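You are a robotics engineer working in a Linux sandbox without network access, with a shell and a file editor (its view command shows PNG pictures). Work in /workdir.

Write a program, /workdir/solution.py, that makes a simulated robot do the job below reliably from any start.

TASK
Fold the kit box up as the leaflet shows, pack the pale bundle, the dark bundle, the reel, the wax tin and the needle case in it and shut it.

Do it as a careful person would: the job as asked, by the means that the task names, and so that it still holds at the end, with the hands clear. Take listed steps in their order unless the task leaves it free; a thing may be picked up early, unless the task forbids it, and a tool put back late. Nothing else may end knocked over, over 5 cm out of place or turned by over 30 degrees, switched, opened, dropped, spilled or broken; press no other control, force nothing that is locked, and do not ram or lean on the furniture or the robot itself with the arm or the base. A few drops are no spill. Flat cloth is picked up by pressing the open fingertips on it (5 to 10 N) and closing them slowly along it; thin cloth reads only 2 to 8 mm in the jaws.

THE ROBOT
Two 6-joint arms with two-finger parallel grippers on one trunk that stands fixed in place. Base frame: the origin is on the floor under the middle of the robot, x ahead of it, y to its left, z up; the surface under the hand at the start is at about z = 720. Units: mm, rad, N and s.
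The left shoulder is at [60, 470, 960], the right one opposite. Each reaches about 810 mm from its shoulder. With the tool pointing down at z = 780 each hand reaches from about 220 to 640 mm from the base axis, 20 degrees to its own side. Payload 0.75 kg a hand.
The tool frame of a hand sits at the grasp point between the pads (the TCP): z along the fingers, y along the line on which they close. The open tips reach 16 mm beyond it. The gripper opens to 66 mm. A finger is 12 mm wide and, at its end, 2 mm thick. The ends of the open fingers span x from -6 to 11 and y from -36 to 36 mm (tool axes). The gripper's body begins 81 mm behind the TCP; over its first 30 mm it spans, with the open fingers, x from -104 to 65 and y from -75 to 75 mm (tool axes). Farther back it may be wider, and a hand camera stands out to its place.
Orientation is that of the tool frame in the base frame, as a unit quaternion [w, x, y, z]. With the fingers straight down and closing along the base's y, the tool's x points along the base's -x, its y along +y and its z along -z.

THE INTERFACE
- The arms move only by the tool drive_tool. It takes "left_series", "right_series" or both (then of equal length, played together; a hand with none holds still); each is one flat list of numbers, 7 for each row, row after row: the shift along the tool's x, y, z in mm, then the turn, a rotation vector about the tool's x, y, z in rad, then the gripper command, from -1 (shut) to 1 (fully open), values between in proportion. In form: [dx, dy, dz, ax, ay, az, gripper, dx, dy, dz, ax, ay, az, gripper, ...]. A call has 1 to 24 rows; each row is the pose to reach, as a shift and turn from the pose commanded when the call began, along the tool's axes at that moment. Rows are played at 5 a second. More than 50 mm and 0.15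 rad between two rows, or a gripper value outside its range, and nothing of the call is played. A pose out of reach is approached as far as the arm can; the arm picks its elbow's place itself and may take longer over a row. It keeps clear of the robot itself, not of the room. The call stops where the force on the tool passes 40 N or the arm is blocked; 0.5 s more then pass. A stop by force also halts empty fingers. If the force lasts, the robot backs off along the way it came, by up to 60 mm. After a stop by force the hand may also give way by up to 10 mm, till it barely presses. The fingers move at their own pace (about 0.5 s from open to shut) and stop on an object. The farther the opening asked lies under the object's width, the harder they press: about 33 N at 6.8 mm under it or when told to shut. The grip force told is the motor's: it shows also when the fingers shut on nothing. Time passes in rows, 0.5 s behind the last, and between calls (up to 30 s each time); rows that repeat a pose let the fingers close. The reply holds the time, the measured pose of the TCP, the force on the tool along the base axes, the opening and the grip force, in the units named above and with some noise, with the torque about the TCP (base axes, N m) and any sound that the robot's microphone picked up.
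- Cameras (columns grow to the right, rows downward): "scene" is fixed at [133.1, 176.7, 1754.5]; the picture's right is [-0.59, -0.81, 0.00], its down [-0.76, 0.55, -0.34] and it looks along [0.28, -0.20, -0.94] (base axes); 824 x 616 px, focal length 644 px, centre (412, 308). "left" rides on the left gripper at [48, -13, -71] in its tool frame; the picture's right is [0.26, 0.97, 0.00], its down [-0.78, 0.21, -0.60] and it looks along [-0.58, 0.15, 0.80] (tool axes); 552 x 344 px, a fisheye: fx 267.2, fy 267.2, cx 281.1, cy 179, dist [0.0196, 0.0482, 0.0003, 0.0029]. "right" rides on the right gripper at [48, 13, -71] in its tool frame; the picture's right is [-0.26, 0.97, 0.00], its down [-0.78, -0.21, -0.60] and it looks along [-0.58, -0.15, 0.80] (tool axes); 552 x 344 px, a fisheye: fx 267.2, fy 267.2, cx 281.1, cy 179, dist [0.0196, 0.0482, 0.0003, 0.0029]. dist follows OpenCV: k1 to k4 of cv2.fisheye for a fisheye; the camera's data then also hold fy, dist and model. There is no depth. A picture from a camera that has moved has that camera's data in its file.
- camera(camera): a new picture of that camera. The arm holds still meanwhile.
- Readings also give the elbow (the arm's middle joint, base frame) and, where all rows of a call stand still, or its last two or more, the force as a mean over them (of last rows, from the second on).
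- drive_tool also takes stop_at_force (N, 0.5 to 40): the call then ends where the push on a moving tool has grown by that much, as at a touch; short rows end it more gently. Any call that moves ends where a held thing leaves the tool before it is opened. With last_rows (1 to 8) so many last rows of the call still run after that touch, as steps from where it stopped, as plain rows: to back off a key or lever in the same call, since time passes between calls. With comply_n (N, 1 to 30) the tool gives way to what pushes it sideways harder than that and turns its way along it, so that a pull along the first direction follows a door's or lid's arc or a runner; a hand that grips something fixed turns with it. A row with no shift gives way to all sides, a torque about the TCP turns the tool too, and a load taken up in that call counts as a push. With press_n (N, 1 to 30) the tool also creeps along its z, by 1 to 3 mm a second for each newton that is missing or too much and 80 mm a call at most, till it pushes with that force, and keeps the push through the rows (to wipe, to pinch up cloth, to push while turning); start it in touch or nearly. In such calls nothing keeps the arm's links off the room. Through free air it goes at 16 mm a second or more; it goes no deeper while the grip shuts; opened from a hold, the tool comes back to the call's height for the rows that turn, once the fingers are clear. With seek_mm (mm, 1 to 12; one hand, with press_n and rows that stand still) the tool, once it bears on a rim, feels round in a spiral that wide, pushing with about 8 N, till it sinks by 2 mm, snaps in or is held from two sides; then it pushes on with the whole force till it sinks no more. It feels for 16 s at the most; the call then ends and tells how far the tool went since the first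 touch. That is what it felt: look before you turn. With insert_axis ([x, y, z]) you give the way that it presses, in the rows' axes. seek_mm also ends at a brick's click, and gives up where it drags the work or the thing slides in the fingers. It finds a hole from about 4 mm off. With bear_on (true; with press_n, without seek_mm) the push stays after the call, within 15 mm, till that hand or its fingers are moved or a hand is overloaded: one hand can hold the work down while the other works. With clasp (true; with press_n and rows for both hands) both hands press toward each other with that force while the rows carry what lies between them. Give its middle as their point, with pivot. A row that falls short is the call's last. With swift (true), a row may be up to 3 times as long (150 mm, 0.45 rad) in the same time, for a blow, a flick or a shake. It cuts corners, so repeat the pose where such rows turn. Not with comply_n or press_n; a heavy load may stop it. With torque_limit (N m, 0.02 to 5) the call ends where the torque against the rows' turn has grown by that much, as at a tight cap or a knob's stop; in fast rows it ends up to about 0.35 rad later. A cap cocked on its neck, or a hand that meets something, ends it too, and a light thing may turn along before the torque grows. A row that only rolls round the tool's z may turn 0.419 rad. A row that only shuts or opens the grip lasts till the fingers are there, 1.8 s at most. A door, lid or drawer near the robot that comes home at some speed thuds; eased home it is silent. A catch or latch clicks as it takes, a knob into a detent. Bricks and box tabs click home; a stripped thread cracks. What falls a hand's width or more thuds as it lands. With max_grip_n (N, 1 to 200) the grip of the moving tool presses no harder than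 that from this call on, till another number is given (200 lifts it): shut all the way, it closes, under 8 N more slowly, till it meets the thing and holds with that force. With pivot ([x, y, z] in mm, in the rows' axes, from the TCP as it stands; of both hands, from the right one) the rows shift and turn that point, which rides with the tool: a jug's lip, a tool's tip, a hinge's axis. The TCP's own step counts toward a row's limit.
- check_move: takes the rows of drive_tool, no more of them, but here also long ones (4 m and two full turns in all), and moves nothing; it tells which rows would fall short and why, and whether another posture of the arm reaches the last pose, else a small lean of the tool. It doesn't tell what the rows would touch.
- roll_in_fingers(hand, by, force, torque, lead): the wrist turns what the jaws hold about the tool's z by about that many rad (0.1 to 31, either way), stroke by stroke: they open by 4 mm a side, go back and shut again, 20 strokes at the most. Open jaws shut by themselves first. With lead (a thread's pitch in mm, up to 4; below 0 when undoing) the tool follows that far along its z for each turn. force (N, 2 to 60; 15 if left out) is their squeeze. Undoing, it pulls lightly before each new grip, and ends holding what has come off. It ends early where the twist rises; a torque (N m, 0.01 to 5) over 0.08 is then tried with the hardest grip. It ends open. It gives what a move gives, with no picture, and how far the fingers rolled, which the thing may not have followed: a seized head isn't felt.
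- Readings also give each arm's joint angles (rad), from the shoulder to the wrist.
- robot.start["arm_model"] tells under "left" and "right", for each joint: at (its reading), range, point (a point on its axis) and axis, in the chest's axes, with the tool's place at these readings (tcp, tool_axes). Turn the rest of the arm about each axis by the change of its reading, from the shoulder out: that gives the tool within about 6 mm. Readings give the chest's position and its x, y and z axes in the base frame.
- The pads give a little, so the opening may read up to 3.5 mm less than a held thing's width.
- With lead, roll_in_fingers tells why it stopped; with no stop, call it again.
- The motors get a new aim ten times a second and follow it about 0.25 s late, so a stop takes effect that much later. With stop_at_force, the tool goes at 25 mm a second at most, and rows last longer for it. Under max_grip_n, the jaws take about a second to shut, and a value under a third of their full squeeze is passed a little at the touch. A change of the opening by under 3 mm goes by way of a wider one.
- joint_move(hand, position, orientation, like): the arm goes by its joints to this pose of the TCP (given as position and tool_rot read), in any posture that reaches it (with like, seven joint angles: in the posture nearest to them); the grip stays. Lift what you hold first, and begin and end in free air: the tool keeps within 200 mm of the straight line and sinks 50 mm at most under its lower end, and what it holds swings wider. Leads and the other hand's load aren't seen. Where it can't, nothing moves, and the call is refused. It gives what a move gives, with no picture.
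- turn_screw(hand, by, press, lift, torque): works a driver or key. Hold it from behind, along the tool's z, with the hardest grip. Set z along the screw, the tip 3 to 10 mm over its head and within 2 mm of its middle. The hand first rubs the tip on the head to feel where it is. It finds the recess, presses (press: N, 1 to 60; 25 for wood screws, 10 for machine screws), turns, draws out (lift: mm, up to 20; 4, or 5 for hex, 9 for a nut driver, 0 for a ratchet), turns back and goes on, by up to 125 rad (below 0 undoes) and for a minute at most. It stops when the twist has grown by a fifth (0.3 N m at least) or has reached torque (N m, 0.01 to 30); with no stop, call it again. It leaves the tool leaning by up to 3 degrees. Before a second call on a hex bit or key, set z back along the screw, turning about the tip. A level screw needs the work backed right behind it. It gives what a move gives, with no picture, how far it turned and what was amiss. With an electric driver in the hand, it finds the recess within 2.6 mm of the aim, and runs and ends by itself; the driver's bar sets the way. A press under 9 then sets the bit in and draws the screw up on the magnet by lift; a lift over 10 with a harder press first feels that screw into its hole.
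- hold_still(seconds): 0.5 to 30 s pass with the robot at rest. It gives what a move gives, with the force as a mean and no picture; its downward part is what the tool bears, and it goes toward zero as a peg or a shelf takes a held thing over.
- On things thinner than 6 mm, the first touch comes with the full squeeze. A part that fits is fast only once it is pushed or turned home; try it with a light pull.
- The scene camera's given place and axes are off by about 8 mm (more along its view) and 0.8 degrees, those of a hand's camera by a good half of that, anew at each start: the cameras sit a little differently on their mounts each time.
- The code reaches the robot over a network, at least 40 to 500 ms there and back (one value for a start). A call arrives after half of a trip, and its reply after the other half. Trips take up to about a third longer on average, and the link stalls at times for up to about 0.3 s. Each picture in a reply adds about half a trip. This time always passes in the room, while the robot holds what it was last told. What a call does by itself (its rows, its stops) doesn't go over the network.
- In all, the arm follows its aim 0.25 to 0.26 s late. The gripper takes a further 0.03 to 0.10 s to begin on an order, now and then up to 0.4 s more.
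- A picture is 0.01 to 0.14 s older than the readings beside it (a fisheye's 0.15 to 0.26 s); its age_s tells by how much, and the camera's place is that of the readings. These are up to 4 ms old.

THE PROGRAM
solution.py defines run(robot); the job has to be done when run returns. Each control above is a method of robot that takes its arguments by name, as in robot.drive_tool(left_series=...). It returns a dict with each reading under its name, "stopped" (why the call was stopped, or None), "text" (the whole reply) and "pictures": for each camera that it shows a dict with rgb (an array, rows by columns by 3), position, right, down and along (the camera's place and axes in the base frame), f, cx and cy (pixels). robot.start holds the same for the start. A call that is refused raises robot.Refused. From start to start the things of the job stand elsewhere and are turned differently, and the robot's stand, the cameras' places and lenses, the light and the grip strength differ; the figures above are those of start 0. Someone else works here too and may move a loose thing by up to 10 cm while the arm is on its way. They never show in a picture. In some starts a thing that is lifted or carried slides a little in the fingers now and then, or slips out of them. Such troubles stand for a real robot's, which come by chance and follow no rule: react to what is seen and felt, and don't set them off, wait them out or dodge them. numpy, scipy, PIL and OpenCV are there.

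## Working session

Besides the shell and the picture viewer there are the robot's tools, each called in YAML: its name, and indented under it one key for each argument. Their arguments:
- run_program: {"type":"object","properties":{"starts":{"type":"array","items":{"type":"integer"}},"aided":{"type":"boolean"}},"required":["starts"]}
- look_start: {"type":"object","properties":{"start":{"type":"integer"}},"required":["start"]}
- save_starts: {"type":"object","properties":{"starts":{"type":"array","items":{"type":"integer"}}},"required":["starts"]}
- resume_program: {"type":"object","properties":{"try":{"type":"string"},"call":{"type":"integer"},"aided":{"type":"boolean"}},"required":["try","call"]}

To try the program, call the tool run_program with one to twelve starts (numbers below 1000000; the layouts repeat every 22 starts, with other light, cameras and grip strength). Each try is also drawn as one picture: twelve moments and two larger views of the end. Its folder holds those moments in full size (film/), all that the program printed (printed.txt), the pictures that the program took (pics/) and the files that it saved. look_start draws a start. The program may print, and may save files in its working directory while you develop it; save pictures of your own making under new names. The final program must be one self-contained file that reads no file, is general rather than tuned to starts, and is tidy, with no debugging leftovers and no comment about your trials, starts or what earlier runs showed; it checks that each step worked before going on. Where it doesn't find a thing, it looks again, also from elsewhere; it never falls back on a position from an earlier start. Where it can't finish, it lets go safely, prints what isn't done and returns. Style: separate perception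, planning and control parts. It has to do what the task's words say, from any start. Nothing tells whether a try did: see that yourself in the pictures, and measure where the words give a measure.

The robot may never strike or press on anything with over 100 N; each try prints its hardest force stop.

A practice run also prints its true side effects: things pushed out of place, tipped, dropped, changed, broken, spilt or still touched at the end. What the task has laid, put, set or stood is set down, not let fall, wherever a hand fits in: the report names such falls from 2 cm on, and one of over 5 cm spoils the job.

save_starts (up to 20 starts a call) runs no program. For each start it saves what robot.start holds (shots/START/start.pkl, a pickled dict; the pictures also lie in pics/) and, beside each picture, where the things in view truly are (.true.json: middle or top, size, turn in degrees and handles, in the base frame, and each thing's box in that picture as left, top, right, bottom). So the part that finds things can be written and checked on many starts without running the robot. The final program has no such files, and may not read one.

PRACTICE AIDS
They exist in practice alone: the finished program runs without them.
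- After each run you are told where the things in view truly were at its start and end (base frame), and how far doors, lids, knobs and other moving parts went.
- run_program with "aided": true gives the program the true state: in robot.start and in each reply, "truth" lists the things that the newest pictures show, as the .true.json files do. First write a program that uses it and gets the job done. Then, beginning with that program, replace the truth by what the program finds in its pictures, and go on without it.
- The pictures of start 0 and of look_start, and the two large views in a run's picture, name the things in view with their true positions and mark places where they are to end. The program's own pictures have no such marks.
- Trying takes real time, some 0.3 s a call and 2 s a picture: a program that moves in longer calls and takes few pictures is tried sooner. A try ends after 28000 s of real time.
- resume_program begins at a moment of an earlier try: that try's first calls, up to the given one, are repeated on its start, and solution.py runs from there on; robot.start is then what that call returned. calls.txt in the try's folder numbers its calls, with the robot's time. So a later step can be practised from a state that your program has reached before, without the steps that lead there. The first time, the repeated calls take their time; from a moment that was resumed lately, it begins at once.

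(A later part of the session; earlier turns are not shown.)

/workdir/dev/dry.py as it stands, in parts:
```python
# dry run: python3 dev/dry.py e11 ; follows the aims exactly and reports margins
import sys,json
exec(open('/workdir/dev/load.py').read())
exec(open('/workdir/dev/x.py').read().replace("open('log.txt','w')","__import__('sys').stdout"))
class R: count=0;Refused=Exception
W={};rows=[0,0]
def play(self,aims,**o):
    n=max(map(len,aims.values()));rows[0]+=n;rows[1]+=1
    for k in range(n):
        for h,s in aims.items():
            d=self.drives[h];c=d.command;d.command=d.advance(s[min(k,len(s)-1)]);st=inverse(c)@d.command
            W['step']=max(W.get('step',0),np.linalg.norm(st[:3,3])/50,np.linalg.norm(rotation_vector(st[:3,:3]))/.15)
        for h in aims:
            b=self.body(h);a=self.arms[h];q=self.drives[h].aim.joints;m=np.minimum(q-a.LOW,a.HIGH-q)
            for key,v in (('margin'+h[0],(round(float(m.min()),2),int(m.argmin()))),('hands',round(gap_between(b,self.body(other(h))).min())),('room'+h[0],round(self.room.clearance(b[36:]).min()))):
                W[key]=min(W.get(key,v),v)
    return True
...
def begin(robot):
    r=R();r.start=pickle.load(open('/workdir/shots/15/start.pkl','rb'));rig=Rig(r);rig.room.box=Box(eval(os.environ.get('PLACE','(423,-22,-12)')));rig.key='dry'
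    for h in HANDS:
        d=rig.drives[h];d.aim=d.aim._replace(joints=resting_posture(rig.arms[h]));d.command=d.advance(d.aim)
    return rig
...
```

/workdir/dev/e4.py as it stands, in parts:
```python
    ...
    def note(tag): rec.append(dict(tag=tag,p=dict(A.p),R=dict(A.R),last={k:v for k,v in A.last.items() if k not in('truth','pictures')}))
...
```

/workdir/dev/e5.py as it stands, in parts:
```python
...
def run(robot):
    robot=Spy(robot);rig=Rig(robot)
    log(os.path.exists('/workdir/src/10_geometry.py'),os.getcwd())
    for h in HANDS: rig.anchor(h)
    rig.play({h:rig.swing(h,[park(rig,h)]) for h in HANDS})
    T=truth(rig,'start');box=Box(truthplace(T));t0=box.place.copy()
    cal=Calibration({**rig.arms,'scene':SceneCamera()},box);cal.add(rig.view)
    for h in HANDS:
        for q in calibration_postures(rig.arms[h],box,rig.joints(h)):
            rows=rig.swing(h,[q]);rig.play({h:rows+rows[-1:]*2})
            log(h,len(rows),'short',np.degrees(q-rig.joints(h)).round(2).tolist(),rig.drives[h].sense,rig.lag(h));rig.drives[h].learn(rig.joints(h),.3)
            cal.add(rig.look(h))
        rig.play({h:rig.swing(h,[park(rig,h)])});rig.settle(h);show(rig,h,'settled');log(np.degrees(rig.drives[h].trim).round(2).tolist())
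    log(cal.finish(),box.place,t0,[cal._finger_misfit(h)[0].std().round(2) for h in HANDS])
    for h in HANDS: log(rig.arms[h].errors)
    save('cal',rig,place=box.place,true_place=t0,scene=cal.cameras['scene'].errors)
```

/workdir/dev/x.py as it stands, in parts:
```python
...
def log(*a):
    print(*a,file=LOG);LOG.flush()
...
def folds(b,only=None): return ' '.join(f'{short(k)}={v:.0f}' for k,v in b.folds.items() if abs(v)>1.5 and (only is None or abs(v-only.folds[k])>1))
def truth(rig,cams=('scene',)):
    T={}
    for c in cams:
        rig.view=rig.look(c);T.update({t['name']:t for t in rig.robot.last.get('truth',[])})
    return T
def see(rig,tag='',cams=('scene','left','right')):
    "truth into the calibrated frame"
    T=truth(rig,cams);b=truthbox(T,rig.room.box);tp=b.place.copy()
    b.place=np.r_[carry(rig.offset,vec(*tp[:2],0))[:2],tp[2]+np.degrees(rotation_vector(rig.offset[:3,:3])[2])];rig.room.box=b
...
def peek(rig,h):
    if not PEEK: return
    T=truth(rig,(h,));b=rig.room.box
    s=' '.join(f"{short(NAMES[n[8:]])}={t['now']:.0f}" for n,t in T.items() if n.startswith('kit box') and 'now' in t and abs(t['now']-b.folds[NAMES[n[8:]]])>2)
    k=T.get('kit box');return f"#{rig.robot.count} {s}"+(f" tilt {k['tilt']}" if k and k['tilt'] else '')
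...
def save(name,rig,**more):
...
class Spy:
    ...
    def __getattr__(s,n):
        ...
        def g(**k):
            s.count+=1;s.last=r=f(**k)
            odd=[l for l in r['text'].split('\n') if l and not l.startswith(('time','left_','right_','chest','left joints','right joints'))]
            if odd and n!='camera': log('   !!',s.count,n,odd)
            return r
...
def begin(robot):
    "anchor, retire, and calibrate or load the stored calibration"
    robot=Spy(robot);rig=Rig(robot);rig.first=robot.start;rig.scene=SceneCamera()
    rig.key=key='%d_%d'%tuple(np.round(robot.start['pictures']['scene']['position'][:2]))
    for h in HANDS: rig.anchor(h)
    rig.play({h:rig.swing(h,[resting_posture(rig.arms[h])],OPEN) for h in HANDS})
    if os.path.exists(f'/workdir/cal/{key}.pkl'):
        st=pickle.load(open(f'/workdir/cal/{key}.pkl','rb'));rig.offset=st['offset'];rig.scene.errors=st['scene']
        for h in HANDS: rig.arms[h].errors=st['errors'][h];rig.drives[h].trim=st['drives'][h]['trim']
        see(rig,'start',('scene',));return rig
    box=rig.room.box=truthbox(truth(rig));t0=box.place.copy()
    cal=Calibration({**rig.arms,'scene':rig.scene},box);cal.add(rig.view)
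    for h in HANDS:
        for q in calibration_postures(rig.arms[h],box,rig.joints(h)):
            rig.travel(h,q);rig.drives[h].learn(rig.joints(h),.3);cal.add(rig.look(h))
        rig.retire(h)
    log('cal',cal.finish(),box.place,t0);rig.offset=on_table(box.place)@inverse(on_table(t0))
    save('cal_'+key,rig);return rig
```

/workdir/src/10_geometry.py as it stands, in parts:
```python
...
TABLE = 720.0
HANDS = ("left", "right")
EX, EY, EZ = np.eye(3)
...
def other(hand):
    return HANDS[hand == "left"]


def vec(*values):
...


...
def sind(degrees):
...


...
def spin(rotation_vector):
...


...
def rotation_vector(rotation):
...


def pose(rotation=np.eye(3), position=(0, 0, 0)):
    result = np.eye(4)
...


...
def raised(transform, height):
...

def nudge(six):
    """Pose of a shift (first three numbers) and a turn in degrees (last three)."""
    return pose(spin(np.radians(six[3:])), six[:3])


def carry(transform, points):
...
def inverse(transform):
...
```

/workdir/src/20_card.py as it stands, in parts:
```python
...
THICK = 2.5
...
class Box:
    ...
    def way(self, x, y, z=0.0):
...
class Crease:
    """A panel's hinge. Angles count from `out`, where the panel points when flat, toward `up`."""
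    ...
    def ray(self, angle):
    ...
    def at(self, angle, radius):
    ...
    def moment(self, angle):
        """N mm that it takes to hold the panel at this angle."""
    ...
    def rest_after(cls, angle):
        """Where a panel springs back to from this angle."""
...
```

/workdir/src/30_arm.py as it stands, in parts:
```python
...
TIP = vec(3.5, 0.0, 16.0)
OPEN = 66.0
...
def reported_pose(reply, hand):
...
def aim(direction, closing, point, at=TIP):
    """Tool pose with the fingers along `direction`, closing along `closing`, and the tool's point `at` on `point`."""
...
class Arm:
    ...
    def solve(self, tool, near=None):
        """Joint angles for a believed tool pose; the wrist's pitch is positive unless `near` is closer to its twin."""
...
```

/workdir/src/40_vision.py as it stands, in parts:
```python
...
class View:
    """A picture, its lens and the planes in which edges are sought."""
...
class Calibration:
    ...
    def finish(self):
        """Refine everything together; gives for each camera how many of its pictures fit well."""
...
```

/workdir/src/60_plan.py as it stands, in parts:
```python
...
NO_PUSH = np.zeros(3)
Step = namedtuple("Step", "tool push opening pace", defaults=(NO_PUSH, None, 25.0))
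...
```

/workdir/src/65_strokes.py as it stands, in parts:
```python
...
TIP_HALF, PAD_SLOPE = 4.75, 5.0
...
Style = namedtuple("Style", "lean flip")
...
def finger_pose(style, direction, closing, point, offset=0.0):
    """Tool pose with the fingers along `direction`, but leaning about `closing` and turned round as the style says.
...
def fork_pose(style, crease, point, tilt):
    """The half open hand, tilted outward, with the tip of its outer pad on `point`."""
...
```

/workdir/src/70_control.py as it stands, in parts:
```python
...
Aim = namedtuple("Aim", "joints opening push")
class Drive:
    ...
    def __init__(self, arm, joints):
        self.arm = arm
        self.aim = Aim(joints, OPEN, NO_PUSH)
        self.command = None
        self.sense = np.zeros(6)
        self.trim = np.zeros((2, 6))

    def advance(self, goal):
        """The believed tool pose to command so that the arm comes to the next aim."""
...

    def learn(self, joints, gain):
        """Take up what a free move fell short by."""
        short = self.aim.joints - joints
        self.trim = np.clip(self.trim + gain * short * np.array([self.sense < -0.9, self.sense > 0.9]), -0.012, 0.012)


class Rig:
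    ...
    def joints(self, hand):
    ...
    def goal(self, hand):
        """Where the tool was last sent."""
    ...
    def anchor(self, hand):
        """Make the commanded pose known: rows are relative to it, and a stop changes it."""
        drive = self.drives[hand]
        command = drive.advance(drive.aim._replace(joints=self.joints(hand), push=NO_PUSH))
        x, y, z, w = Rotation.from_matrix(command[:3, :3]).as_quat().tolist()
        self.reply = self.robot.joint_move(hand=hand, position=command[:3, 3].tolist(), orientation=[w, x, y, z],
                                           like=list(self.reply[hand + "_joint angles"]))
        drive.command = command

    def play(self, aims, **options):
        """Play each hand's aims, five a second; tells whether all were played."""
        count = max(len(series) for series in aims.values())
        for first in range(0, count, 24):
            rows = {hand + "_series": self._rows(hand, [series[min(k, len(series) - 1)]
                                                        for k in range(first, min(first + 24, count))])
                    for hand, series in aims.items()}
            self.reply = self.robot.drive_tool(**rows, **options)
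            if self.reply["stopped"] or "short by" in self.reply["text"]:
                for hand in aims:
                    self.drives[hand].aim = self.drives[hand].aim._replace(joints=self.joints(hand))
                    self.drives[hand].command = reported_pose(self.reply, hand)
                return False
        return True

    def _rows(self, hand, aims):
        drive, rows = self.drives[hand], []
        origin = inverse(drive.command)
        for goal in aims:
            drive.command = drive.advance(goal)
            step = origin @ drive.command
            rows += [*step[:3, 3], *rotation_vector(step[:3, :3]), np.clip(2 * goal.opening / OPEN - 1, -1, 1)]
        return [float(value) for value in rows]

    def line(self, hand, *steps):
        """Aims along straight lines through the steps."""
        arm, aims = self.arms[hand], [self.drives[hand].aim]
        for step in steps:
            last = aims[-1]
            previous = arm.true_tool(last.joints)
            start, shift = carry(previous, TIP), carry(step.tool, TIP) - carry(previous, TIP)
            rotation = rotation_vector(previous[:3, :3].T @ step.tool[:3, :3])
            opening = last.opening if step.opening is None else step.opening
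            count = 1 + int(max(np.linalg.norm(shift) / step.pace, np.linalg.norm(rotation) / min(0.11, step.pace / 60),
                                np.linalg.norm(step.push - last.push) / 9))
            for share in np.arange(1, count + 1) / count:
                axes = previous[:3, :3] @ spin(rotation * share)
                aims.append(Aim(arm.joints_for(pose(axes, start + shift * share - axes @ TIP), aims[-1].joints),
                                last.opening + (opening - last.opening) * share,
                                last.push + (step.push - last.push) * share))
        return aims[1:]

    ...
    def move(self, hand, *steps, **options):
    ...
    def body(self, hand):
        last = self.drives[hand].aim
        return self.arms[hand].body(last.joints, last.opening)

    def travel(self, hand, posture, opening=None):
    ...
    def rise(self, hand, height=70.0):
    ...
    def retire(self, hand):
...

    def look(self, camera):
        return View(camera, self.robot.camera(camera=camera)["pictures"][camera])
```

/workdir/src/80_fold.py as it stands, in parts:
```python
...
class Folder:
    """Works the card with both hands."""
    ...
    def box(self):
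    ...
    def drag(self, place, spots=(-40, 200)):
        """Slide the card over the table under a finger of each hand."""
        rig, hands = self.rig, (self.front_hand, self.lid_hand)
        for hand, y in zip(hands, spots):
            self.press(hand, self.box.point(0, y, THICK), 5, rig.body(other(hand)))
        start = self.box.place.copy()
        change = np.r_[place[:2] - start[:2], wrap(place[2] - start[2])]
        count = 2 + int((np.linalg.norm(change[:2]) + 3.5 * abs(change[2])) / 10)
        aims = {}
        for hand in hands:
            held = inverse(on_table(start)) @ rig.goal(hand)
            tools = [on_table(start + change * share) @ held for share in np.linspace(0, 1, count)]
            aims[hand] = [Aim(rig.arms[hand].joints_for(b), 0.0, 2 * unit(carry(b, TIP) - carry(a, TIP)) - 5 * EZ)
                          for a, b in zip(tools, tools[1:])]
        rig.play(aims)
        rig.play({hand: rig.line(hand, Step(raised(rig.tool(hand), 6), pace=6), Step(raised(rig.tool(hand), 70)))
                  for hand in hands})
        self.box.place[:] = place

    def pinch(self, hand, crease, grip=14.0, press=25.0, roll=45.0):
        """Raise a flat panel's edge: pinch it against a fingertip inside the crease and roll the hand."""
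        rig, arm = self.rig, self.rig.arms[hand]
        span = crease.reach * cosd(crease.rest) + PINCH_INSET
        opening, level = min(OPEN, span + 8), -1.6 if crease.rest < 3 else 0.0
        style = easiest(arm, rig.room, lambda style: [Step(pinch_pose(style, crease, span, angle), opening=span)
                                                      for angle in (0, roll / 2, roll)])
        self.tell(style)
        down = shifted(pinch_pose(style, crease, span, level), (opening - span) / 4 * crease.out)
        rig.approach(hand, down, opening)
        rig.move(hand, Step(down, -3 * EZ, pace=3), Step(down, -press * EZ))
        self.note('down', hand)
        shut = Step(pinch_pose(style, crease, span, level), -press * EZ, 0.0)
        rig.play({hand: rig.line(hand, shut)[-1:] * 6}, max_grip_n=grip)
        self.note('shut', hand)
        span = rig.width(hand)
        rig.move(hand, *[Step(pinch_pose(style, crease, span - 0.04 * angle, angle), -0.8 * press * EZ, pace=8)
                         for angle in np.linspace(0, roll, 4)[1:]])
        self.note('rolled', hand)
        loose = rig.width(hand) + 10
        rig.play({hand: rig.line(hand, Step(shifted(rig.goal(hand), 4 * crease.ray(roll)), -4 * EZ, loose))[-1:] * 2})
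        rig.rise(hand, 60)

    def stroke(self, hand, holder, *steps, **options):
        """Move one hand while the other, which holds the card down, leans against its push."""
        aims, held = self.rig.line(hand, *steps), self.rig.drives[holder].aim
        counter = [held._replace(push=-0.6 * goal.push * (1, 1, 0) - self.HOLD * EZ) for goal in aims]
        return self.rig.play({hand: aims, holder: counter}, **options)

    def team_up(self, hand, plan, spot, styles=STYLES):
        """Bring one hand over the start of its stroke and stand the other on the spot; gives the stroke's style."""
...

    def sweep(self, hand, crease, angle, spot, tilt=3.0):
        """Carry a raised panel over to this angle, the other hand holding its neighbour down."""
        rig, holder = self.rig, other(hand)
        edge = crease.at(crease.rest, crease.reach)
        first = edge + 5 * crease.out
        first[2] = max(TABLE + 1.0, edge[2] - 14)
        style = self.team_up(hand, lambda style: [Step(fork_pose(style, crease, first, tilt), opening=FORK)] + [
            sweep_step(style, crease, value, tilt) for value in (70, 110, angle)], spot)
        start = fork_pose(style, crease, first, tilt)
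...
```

```bash
cd /workdir; for f in runs/019*/cal_*.pkl; do cp $f cal/$(basename $f | sed s/cal_//); done; cat runs/019_start15/log.txt; grep -v '^  [amh]' runs/019_start{13,7,18}/log.txt -h | cut -c1-150
```

```text
cal {'left': np.int64(7), 'right': np.int64(5), 'scene': np.int64(1)} [429.2 -23.2 -12. ] [422.7 -22.  -12. ]
saved cal_209_106 after call 61
{'grip': 10, 'press': 20}
## dragged t=150 call 81 [386.7  -1.2  -4.9] 
saved s0 after call 81
   Style(lean=-20, flip=1)
  down     r [-105.4  -27.9    2.7] lag [-0.4 -2.3 -0.6] F [-2 -5 22] w 65.8 #90 
  shut     r [-102.6  -27.8    2.8] lag [ 0.7 -2.2 -0.5] F [ 0 -1 23] w 59.6 #92 
  rolled   r [-87.9 -33.6   8.1] lag [  4.9  -8.1 -16. ] F [-6 -8  8] w 12.3 #94 
## pinched t=173 call 98 [379.9  -4.3  -5.8] 
   Style(lean=-15, flip=1)
  down     r [-106.   -27.2    2.2] lag [-1.1 -1.8 -0.7] F [-3 -7 23] w 65.2 #106 
  shut     r [-102.8  -27.2    2.4] lag [ 0.4 -1.8 -0.5] F [-1 -3 23] w 58.8 #108 
  rolled   r [-93.9 -25.4  16.1] lag [-1.1 -0.  -7.4] F [-2 -2 17] w 39.2 #110 sL=19
## pinched t=191 call 114 [382.3  -4.6  -5.7] sL=19
   Style(lean=-20, flip=1)
   !! 116 drive_tool ["right hand out of reach, approached as far as the arm can: row 3 (row 3: the arm would meet the robot's body; short by 8.0 mm and 0.0 rad)"]
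   !! 124 drive_tool ["right hand out of reach, approached as far as the arm can: row 2 (row 2: the arm would meet the robot's body; short by 3.0 mm and 0.0 rad)"]
  hooked   r [-95.6 -20.5  12.8] lag [15.8  5.   6.6] F [-3 -7  5] w 30.0 | holder [ 1.1  0.7 -1.8] #126 sL=13
  at 55    r [-64.  -24.3  42.6] lag [31.5  1.2 10.8] F [-1  0 -7] w 30.0 | holder [ 0.8  0.9 -1.7] #128 sL=15
  at 79    r [-58.5 -27.4  41.1] lag [17.4 -1.9  1.1] F [-4 -8  2] w 30.0 | holder [ 0.9  0.8 -1.7] #130 sL=15
  at 103   r [-30.3 -34.1  39. ] lag [29.3 -8.5 -1.6] F [-5 -9  3] w 30.0 | holder [ 0.8  0.9 -1.8] #132 sL=15
  at 127   r [-29.  -31.5  27.1] lag [15.9 -6.  -7.7] F [-6 -9  4] w 30.0 | holder [ 0.8  1.1 -1.5] #134 sL=15
  at 153   r [-38.7 -30.1   9.1] lag [ -6.7  -4.6 -13.6] F [-4 -6  4] w 30.0 | holder [ 1.1  0.9 -1.6] #136 sL=15
  more     r [-28.5 -26.7  13.1] lag [ 3.5 -1.2 -9.6] F [-1 -2 -3] w 30.0 | holder [ 1.   0.8 -1.6] #138 sL=15
  more     r [-28.4 -26.5  13.3] lag [ 3.5 -1.  -9.4] F [-2 -2 -2] w 30.0 | holder [ 1.   0.8 -1.6] #140 sL=15
## swept t=232 call 146 [381.5  -3.7  -5.7] sL=15
   Style(lean=15, flip=-1)
  down     r [104.5 -25.8   0.5] lag [-0.4 -0.4 -2.3] F [-7 -6 18] w 65.8 #154 
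  shut     r [102.4 -28.1   0.9] lag [-0.8 -2.7 -2. ] F [10 12  7] w 56.6 #156 
  rolled   r [ 83.  -31.2   2.7] lag [ -9.   -5.8 -20.1] F [0 1 5] w 0.0 #158 
## pinched t=249 call 162 [383.3  -8.3  -5.9] sL=15
   Style(lean=15, flip=-1)
  down     r [104.4 -26.    0.5] lag [-0.5 -0.6 -2.4] F [ 4  2 17] w 65.5 #170 
  shut     r [101.2 -28.3   0.8] lag [-2.1 -2.9 -2.1] F [12 11  8] w 57.1 #172 
  rolled   r [ 80.6 -27.7   3.9] lag [-11.5  -2.3 -19. ] F [-2 -1  9] w 2.5 #174 
## pinched t=267 call 178 [388.3 -11.1  -5.8] sL=15
   Style(lean=15, flip=-1)
  down     r [105.3 -27.    0.6] lag [ 0.4 -1.6 -2.3] F [ 3  3 20] w 66.1 #186 
  shut     r [102.7 -29.3   1.2] lag [-0.6 -3.9 -1.7] F [5 6 7] w 53.8 #188 
  rolled   r [ 81.6 -31.1   2.6] lag [ -9.5  -5.7 -19.2] F [0 1 6] w 0.0 #190 
## pinched t=286 call 194 [389.8 -14.2  -6.5] sL=15
   Style(lean=30, flip=1)
  hooked   r [103.  -18.3   4.9] lag [-11.1   7.5   0.8] F [12 10 -6] w 30.2 | holder [-2.4  0.5 -1.6] #210 
  at 36    r [ 82.8 -12.2  21.5] lag [-24.7  13.7  -1.7] F [11 10 -6] w 30.0 | holder [-2.2  0.4 -1.6] #212 
  at 72    r [ 72.9 -27.3  33.3] lag [-8.8 -1.4 -5.9] F [10 11 -6] w 30.0 | holder [-2.2  0.5 -1.6] #214 
  at 108   r [ 25.3 -23.8  27. ] lag [-30.8   2.  -13.5] F [ 9  8 -6] w 30.0 | holder [-2.   0.4 -1.6] #216 
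  at 132   r [ 18.8 -30.8  16.5] lag [-23.1  -4.9 -17.2] F [ 8  8 -7] w 30.0 | holder [-1.9  0.5 -1.6] #218 
  at 153   r [ 24.4 -37.5   5.3] lag [ -7.7 -11.7 -18.2] F [2 2 5] w 29.4 | holder [-2.1  0.7 -1.6] #220 
  more     r [ 22.8 -35.    6.1] lag [ -9.2  -9.2 -17.3] F [ 2  2 -1] w 30.0 | holder [-2.1  0.7 -1.6] #222 
  more     r [ 19.  -32.    6.3] lag [-13.   -6.1 -17.2] F [2 0 0] w 30.0 | holder [-2.   0.7 -1.7] #224 
## swept t=334 call 230 [389.9 -14.2  -6.5] sL=15
## sides t=339 call 234 [390.  -14.2  -6.5] sL=15
saved s1 after call 234
cal {'left': np.int64(7), 'right': np.int64(7), 'scene': np.int64(1)} [493.7 -20.5  11.4] [479.3 -29.   11. ]
saved cal_-61_-36 after call 64
{'grip': 14, 'press': 25}
## dragged t=169 call 87 [406.2  -2.    4.8] 
saved s0 after call 87
   Style(lean=-25, flip=1)
  down     r [-106.5  -27.2    2.2] lag [-1.6 -1.5 -1.5] F [-6 -7 26] w 65.7 #95 
  shut     r [-103.8  -27.3    2.4] lag [-0.5 -1.6 -1.3] F [-5 -5 26] w 59.8 #97 
  rolled   r [-87.5 -26.5  18. ] lag [ 5.  -0.8 -6.4] F [-6 -4 23] w 42.6 #99 sL=18
## pinched t=188 call 103 [406.3  -1.4   4.4] sL=18
   Style(lean=-20, flip=-1)
## swept t=234 call 137 [406.2  -0.7   4.5] sL=87 feL=-33 beL=-33
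   Style(lean=40, flip=1)
  down     r [103.4 -28.5   3. ] lag [-1.5 -2.1 -1.7] F [-11  -7  31] w 66.0 #145 
  shut     r [102.6 -29.    3.5] lag [-0.7 -2.6 -1.2] F [12  9 12] w 58.2 #147 
   !! 148 drive_tool ['stops so far: 1, the hardest at 40 N', 'stopped in row 9 (right hand): the force on the tool passed its limit at 40 N (the read
  rolled   r [ 82.6 -33.4   5.7] lag [0. 0. 0.] F [1 1 2] w 0.0 #149 sR=6
   !! 150 drive_tool ['stops so far: 1, the hardest at 40 N']
   !! 151 drive_tool ['stops so far: 1, the hardest at 40 N']
## pinched t=252 call 153 [407.5  -3.8   4. ] sL=87 feL=-33 beL=-33 sR=6
   Style(lean=40, flip=-1)
   !! 154 drive_tool ['stops so far: 1, the hardest at 40 N']
   !! 155 drive_tool ['stops so far: 1, the hardest at 40 N']
   !! 156 drive_tool ['stops so far: 1, the hardest at 40 N']
   !! 157 drive_tool ['stops so far: 1, the hardest at 40 N']
   !! 158 drive_tool ['stops so far: 1, the hardest at 40 N']
   !! 159 drive_tool ['stops so far: 1, the hardest at 40 N']
   !! 160 drive_tool ['stops so far: 1, the hardest at 40 N']
   !! 161 drive_tool ['stops so far: 1, the hardest at 40 N']
   !! 162 drive_tool ['stops so far: 1, the hardest at 40 N']
   !! 163 drive_tool ['stops so far: 1, the hardest at 40 N']
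   !! 164 drive_tool ['stops so far: 1, the hardest at 40 N']
   !! 165 drive_tool ['stops so far: 1, the hardest at 40 N']
   !! 166 drive_tool ['stops so far: 1, the hardest at 40 N']
   !! 167 drive_tool ['stops so far: 1, the hardest at 40 N']
   !! 168 drive_tool ['stops so far: 1, the hardest at 40 N']
   !! 169 drive_tool ['stops so far: 1, the hardest at 40 N']
   !! 170 drive_tool ['stops so far: 1, the hardest at 40 N']
   !! 172 drive_tool ['stops so far: 1, the hardest at 40 N']
   !! 174 drive_tool ['stops so far: 1, the hardest at 40 N']
   !! 176 drive_tool ['stops so far: 1, the hardest at 40 N']
   !! 178 drive_tool ['stops so far: 1, the hardest at 40 N']
   !! 180 drive_tool ['stops so far: 1, the hardest at 40 N']
   !! 182 drive_tool ['stops so far: 1, the hardest at 40 N']
   !! 184 drive_tool ['stops so far: 1, the hardest at 40 N']
   !! 186 drive_tool ['stops so far: 1, the hardest at 40 N']
   !! 187 drive_tool ['stops so far: 1, the hardest at 40 N']
   !! 188 drive_tool ['stops so far: 1, the hardest at 40 N']
   !! 189 drive_tool ['stops so far: 1, the hardest at 40 N']
   !! 190 drive_tool ['stops so far: 1, the hardest at 40 N']
## swept t=310 call 192 [407.4  -2.9   4. ] sL=87 feL=-33 beL=-33 sR=6
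   !! 193 drive_tool ['stops so far: 1, the hardest at 40 N']
## sides t=315 call 196 [407.6  -2.9   3.9] sL=87 feL=-33 beL=-33 sR=6
saved s1 after call 196
cal {'left': np.int64(8), 'right': np.int64(8), 'scene': np.int64(1)} [451.9 -64.5   5.4] [446.7 -68.7   4.9]
saved cal_1_-140 after call 62
{'grip': 18, 'press': 30}
## dragged t=154 call 82 [412.6 -17.9   4.6] 
saved s0 after call 82
   Style(lean=-25, flip=1)
  down     r [-104.5  -27.     1.3] lag [ 0.4 -1.3 -2.4] F [-4 -6 31] w 65.4 #87 
  shut     r [-102.8  -27.3    1.3] lag [ 0.5 -1.6 -2.4] F [-5 -5 28] w 61.4 #89 
   !! 90 drive_tool ['stops so far: 1, the hardest at 40 N', 'stopped in row 9 (right hand): the force on the tool passed its limit at 40 N (the readi
  rolled   r [-97.8 -28.3  13.7] lag [0. 0. 0.] F [11  7 -6] w 27.9 #91 sL=15
   !! 92 drive_tool ['stops so far: 1, the hardest at 40 N']
   !! 93 drive_tool ['stops so far: 1, the hardest at 40 N']
## pinched t=175 call 95 [413.3 -18.4   3.8] sL=13
   Style(lean=-35, flip=1)
   !! 96 drive_tool ['stops so far: 1, the hardest at 40 N']
   !! 97 drive_tool ['stops so far: 1, the hardest at 40 N']
   !! 98 drive_tool ['stops so far: 1, the hardest at 40 N']
   !! 99 drive_tool ['stops so far: 1, the hardest at 40 N']
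   !! 100 drive_tool ['stops so far: 1, the hardest at 40 N']
   !! 101 drive_tool ['stops so far: 1, the hardest at 40 N']
   !! 102 drive_tool ['stops so far: 1, the hardest at 40 N']
   !! 103 drive_tool ['stops so far: 1, the hardest at 40 N']
   !! 104 drive_tool ['stops so far: 1, the hardest at 40 N']
   !! 105 drive_tool ['stops so far: 1, the hardest at 40 N']
   !! 106 drive_tool ['stops so far: 1, the hardest at 40 N']
   !! 107 drive_tool ['stops so far: 1, the hardest at 40 N']
   !! 108 drive_tool ['stops so far: 1, the hardest at 40 N']
   !! 109 drive_tool ['stops so far: 1, the hardest at 40 N']
   !! 110 drive_tool ['stops so far: 1, the hardest at 40 N']
   !! 112 drive_tool ['stops so far: 1, the hardest at 40 N']
   !! 114 drive_tool ['stops so far: 1, the hardest at 40 N']
   !! 116 drive_tool ['stops so far: 1, the hardest at 40 N']
   !! 118 drive_tool ['stops so far: 1, the hardest at 40 N']
   !! 120 drive_tool ['stops so far: 1, the hardest at 40 N']
   !! 122 drive_tool ['stops so far: 1, the hardest at 40 N']
   !! 124 drive_tool ['stops so far: 1, the hardest at 40 N']
   !! 126 drive_tool ['stops so far: 1, the hardest at 40 N']
   !! 127 drive_tool ['stops so far: 1, the hardest at 40 N']
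   !! 128 drive_tool ['stops so far: 1, the hardest at 40 N']
   !! 129 drive_tool ['stops so far: 1, the hardest at 40 N']
## swept t=222 call 131 [411.9 -16.4   3.8] sL=17
   Style(lean=35, flip=1)
   !! 132 drive_tool ['stops so far: 1, the hardest at 40 N']
   !! 133 drive_tool ['stops so far: 1, the hardest at 40 N']
   !! 134 drive_tool ['stops so far: 1, the hardest at 40 N']
   !! 135 drive_tool ['stops so far: 1, the hardest at 40 N']
   !! 136 drive_tool ['stops so far: 1, the hardest at 40 N']
   !! 137 drive_tool ['stops so far: 1, the hardest at 40 N']
   !! 138 drive_tool ['stops so far: 1, the hardest at 40 N']
   !! 139 drive_tool ['stops so far: 1, the hardest at 40 N']
  down     r [105.8 -29.2   3. ] lag [ 0.8 -3.1 -1.4] F [-8 -2 24] w 65.7 #140 
   !! 141 drive_tool ['stops so far: 1, the hardest at 40 N']
  shut     r [103.7 -35.1   4.6] lag [ 0.4 -8.9  0.2] F [-3 -1 11] w 38.1 #142 
   !! 143 drive_tool ['stops so far: 1, the hardest at 40 N']
  rolled   r [ 77.8 -34.6   4.7] lag [ -6.6  -8.5 -12.6] F [ 3  2 16] w 0.0 #144 
cal {'left': np.int64(5), 'right': np.int64(3), 'scene': np.int64(1)} [ 465.8 -102.3   -2.5] [465.3 -99.8  -2.8]
saved cal_-45_-229 after call 61
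{'grip': 14, 'press': 30}
## dragged t=153 call 83 [395.2 -14.5  -1.2] 
saved s0 after call 83
   Style(lean=-20, flip=1)
  down     r [-106.4  -27.8   -1. ] lag [-1.5 -2.3 -4.3] F [ 0  1 23] w 65.9 #92 
  shut     r [-103.9  -28.8   -0.9] lag [-0.7 -3.2 -4.2] F [ 1  1 23] w 58.7 #94 
  rolled   r [-84.1 -34.9   1.3] lag [  8.3  -9.3 -22.5] F [ 0  2 10] w 0.0 #96 
## pinched t=176 call 100 [385.1 -20.6  -2.2] 
   Style(lean=-15, flip=1)
  down     r [-106.   -28.4   -1.2] lag [-1.1 -3.  -4.1] F [ 0  2 22] w 65.9 #107 
  shut     r [-103.6  -29.4   -1.3] lag [-0.3 -4.  -4.2] F [ 1  0 24] w 59.3 #109 
  rolled   r [-83.5 -34.8   0.9] lag [  9.4  -9.4 -22.8] F [-1 -1 12] w 0.0 #111 sL=7
## pinched t=192 call 115 [376.2 -25.3  -2.9] sL=7
   Style(lean=-40, flip=-1)
   !! 118 drive_tool ["right hand out of reach, approached as far as the arm can: row 2 (row 2: the arm would meet the robot's body; short by 13.0 mm 
   !! 127 drive_tool ["right hand out of reach, approached as far as the arm can: row 2 (row 2: the arm would meet the robot's body; short by 5.0 mm a
## swept t=244 call 150 [374.1 -23.5  -3. ] sL=6
   Style(lean=15, flip=-1)
  down     r [107.5 -21.2   1.1] lag [ 2.6  4.2 -1.8] F [ 4  5 22] w 65.4 #159 
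  shut     r [102.8 -27.4   1.5] lag [-0.5 -2.  -1.4] F [ 9  9 13] w 49.4 #161 
  rolled   r [ 81.6 -31.    3.3] lag [ -7.9  -5.6 -16.9] F [-3 -4 19] w 0.0 #163 
```

```bash
cd /workdir; rm cal/*; python3 - <<'E'
p='src/70_control.py';s=open(p).read()
a=s.index('    def play(self');b=s.index('    def line(self')
s=s[:a]+'''    def play(self, aims, **options):
        """Play each hand's aims, five a second; tells whether all were played."""
        rows = self._commands(aims)
        for first in range(0, len(rows), 24):
            series = {hand + "_series": [] for hand in aims}
            for hand in aims:
                drive, origin = self.drives[hand], inverse(self.drives[hand].command)
                for drive.command, opening in (row[hand] for row in rows[first:first + 24]):
                    step, grip = origin @ drive.command, np.clip(2 * opening / OPEN - 1, -1, 1)
                    series[hand + "_series"] += np.r_[step[:3, 3], rotation_vector(step[:3, :3]), grip].tolist()
            self.reply = self.robot.drive_tool(**series, **options)
            if self.reply["stopped"] or "short by" in self.reply["text"]:
                for hand in aims:
                    self.drives[hand].lose_track(self.joints(hand), reported_pose(self.reply, hand))
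                return False
        return True

    def _commands(self, aims):
        """Each row's commanded pose and opening for each hand; rows that would step too far are split."""
        last, rows = {hand: self.drives[hand].command for hand in aims}, []
        for k in range(max(len(series) for series in aims.values())):
            goals = {hand: series[min(k, len(series) - 1)] for hand, series in aims.items()}
            steps = {hand: inverse(last[hand]) @ self.drives[hand].advance(goal) for hand, goal in goals.items()}
            parts = 1 + int(max(max(np.linalg.norm(step[:3, 3]) / 47, np.linalg.norm(rotation_vector(step[:3, :3])) / 0.14)
                                for step in steps.values()))
            rows += [{hand: (last[hand] @ part_of(steps[hand], (part + 1) / parts), goals[hand].opening) for hand in aims}
                     for part in range(parts)]
            last = {hand: rows[-1][hand][0] for hand in aims}
        return rows

'''+s[b:]
s=s.replace('''        self.command = None
''','''        self.command, self.known = None, False
''')
s=s.replace('''    def learn(self''','''    def lose_track(self, joints, tool):
        """After a stop the command lies about where the tool is."""
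        self.aim, self.command, self.known = Aim(joints, self.aim.opening, NO_PUSH), tool, False

    def learn(self''')
s=s.replace("        drive.command = command\n","        drive.command, drive.known = command, True\n")
s=s.replace('''        last = self.drives[hand].aim
        opening = last.opening if opening is None else opening
        route''','''        if not self.drives[hand].known:
            self.anchor(hand)
        last = self.drives[hand].aim
        opening = last.opening if opening is None else opening
        route''')
s=s.replace('''    def look(self, camera):
''','''    def look(self, camera):
        if camera in HANDS:
            self.play({camera: [self.drives[camera].aim] * 2})
''')
open(p,'w').write(s)
p='src/10_geometry.py';s=open(p).read()
s=s.replace('''def nudge(six)''','''def part_of(step, share):
    return pose(spin(rotation_vector(step[:3, :3]) * share), step[:3, 3] * share)


def nudge(six)''')
open(p,'w').write(s)

p='src/65_strokes.py';s=open(p).read()
s=s[:s.index('PINCH_INSET')]+'''def fork_pose(style, crease, point, tilt, opening):
    """The open hand, tilted outward, with the tip of its outer pad on `point`."""
    return finger_pose(style, -crease.ray(90 - tilt), crease.ray(-tilt), point, opening / 2)


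def hook_step(style, crease, tilt, gap, push=NO_PUSH):
    """The outer pad stands `gap` outside the panel's edge, as low as is of use."""
    point = crease.at(crease.rest, crease.reach) + gap * crease.out
    point[2] = max(TABLE, point[2] - 15)
    return Step(fork_pose(style, crease, point, tilt, OPEN), push, OPEN, 4)


def sweep_step(style, crease, angle, tilt, preload):
    """The outer pad holds the panel at this angle: first by its edge, later by its face."""
    overlap = max(np.interp(angle, (32, 70, 120, 150), (0, 13, 14, 12)), min(12, crease.reach * sind(crease.rest)))
    pad, face = 90 - tilt - PAD_SLOPE, crease.ray(angle + 90)
    point = crease.at(angle, crease.reach) - overlap * crease.ray(max(angle, pad)) - THICK / 2 * face
    lever = crease.reach - (overlap if angle > pad else 0)
    push = crease.moment(angle) / lever * face - np.interp(angle, (40, 80), (preload, 3)) * crease.ray(angle)
    opening = np.interp(angle, (45, 115), (OPEN, 26))
    return Step(fork_pose(style, crease, point, tilt, opening), push, opening, 7)
'''
open(p,'w').write(s)

p='src/80_fold.py';s=open(p).read()
a=s.index('    def pinch(');b=s.index('    def stroke(')
s=s[:a]+s[b:]
s=s.replace('''        rig.play(aims)
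''','''        rig.play(aims)
        for _ in range(4):
            lags = {hand: rig.lag(hand) * (1, 1, 0) for hand in hands}
            self.tell(lags)
            if max(np.linalg.norm(lag) for lag in lags.values()) < 5:
                break
            rig.play({hand: [rig.drives[hand].aim._replace(push=rig.drives[hand].aim.push - 0.3 * lag)] * 2
                      for hand, lag in lags.items()})
''')
s=s[:s.index('    def sweep(')]+'''    def sweep(self, hand, crease, angle, spot, tilt=6.0, preload=7.0):
        """Lift a panel by its edge and carry it over to this angle, the other hand holding its neighbour down."""
        rig, holder = self.rig, other(hand)
        style = self.team_up(hand, lambda style: [hook_step(style, crease, tilt, 7)] + [
            sweep_step(style, crease, value, tilt, preload) for value in (70, 110, angle)], spot)
        for attempt in range(3):
            down = -2.5 * EZ * (crease.reach * sind(crease.rest) < 6)
            rig.move(hand, hook_step(style, crease, tilt, 7, down))
            self.note('down', hand)
            self.stroke(hand, holder, hook_step(style, crease, tilt, -1, down - preload * crease.out), max_grip_n=200)
            self.note('hooked', hand)
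            first = max(36, crease.rest + 12)
            self.stroke(hand, holder, *[sweep_step(style, crease, value, tilt, preload)
                                        for value in np.linspace(crease.rest, first, 5)[1:]])
            self.note('lifted', hand)
            if rig.lag(hand) @ crease.out > -8:
                break
            back = hook_step(style, crease, tilt, 9)
            self.stroke(hand, holder, Step(raised(rig.goal(hand), 15)), Step(raised(back.tool, 45)),
                        Step(raised(back.tool, 8), pace=12))
        correction = np.zeros(3)
        for stage in np.array_split(np.linspace(first, angle, 9)[1:], 4):
            correction = np.clip(correction - 0.3 * rig.lag(hand), -4, 4)
            steps = [sweep_step(style, crease, value, tilt, preload) for value in stage]
            self.stroke(hand, holder, *[step._replace(push=step.push + correction) for step in steps])
            self.note(f'at {stage[-1]:.0f}', hand)
        crease.rest = crease.rest_after(angle)
        back = [sweep_step(style, crease, value, tilt, 0) for value in np.linspace(angle, crease.rest - 8, 5)[1:]]
        self.stroke(hand, holder, *[step._replace(pace=10) for step in back[:-1]], back[-1]._replace(push=NO_PUSH))
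        rig.rise(hand, 60)
        rig.rise(holder, 60)
        rig.retire(holder)
'''
open(p,'w').write(s)
s=open('dev/x.py').read().replace("('time','left_'","('stops so far','time','left_'").replace("log('   !!',s.count,n,odd)","log('   !!',s.count,n,str(odd)[:170])").replace("rig.view=rig.look(c);","rig.view=rig.look(c) if wait else View(c,rig.robot.camera(camera=c)['pictures'][c]);").replace("def truth(rig,cams=('scene',))","def truth(rig,cams=('scene',),wait=True)").replace("T=truth(rig,(h,));b=rig","T=truth(rig,(h,),False);b=rig").replace("log('cal',cal.finish()","log('cal',[int(v) for v in cal.finish().values()]")
open('dev/x.py','w').write(s)
s=open('dev/dry.py').read().replace("d.command=d.advance(d.aim)","d.command=d.advance(d.aim);d.known=True");open('dev/dry.py','w').write(s)
E
cat > dev/e11.py <<'E'
def guess(rig,name,v):
    if rig.key=='dry': rig.room.box.folds[name]=v
def crease(f,name,dx=0,dy=0):
    c=Crease(f.box,name);c.origin=c.origin+f.box.way(dx,dy);return c
def fold_side(f,name,hand,k,hold):
    rig=f.rig
    for n in range(2):
        if f.box.folds[name]>70: break
        f.sweep(hand,crease(f,name,0,-30),142,f.box.point(*hold,THICK),**k);guess(rig,name,78);see(rig,'swept',(hand,'scene'))
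def probe(rig):
    import re
    h='right';a=rig.arms[h]
    for lean,flip,z,y in((0,1,725,-30),(-20,1,725,-30),(-20,-1,725,-30),(-40,1,725,-30),(-20,1,790,-30),(-20,1,725,-200),(0,1,725,-330),(0,1,850,-100)):
        Ts=[finger_pose(Style(lean,flip),-EZ,-EX,vec(x,y,z)) for x in np.linspace(310,195,24)]
        o=inverse(rig.drives[h].command);rows=[]
        for T in Ts: st=o@T;rows+=[*st[:3,3],*rotation_vector(st[:3,:3]),1]
        t=rig.robot.r.check_move(right_series=[float(v) for v in rows])['text'];m=re.search(r'row (\d+)[^;]*body',t)
        if m:
            T=Ts[int(m[1])-1];e=a.errors;a.errors=0*e;b=a.body(a.solve(T),66);a.errors=e;b=b[b[:,2]-b[:,3]<860];i=(b[:,0]-b[:,3]).argmin()
            log('probe',lean,flip,z,y,'tip x',carry(T,TIP)[0].round(),'ball',b[i])
        else: log('probe',lean,flip,z,y,t[:200])
def run(robot):
    rig=begin(robot);f=Folder(rig)
    k={'209_106':dict(preload=6),'-61_-36':dict(preload=8),'1_-140':dict(preload=10)}.get(rig.key,dict(preload=8,tilt=12));log(k)
    f.drag(vec(388,0,0));rig.retire('left');see(rig,'dragged');save('s0',rig)
    fold_side(f,('side',-1),'right',k,(45,15))
    fold_side(f,('side',1),'right',k,(-45,15))
    rig.retire('right');see(rig,'sides');save('s1',rig)
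    if rig.key=='209_106': probe(rig)
E
python3 dev/dry.py e11;./mk.sh e11
```

```text
{'preload': 8, 'tilt': 12}
   {'right': array([0., 0., 0.]), 'left': array([0., 0., 0.])}
dragged      {'step': 0.66, 'marginr': (0.33, 1), 'hands': 143, 'roomr': 63, 'marginl': (0.21, 5), 'rooml': 63} t=23
   Style(lean=-15, flip=1)
swept        {'step': 0.73, 'marginr': (0.2, 4), 'hands': 52, 'roomr': 3, 'marginl': (0.23, 1), 'rooml': 25} t=58
   Style(lean=40, flip=-1)
swept        {'step': 0.73, 'marginr': (0.03, 1), 'hands': 52, 'roomr': 13, 'marginl': (0.34, 1), 'rooml': 39} t=97
sides        {'step': 0.65, 'marginr': (0.39, 1), 'hands': 361, 'roomr': 96} t=101
```

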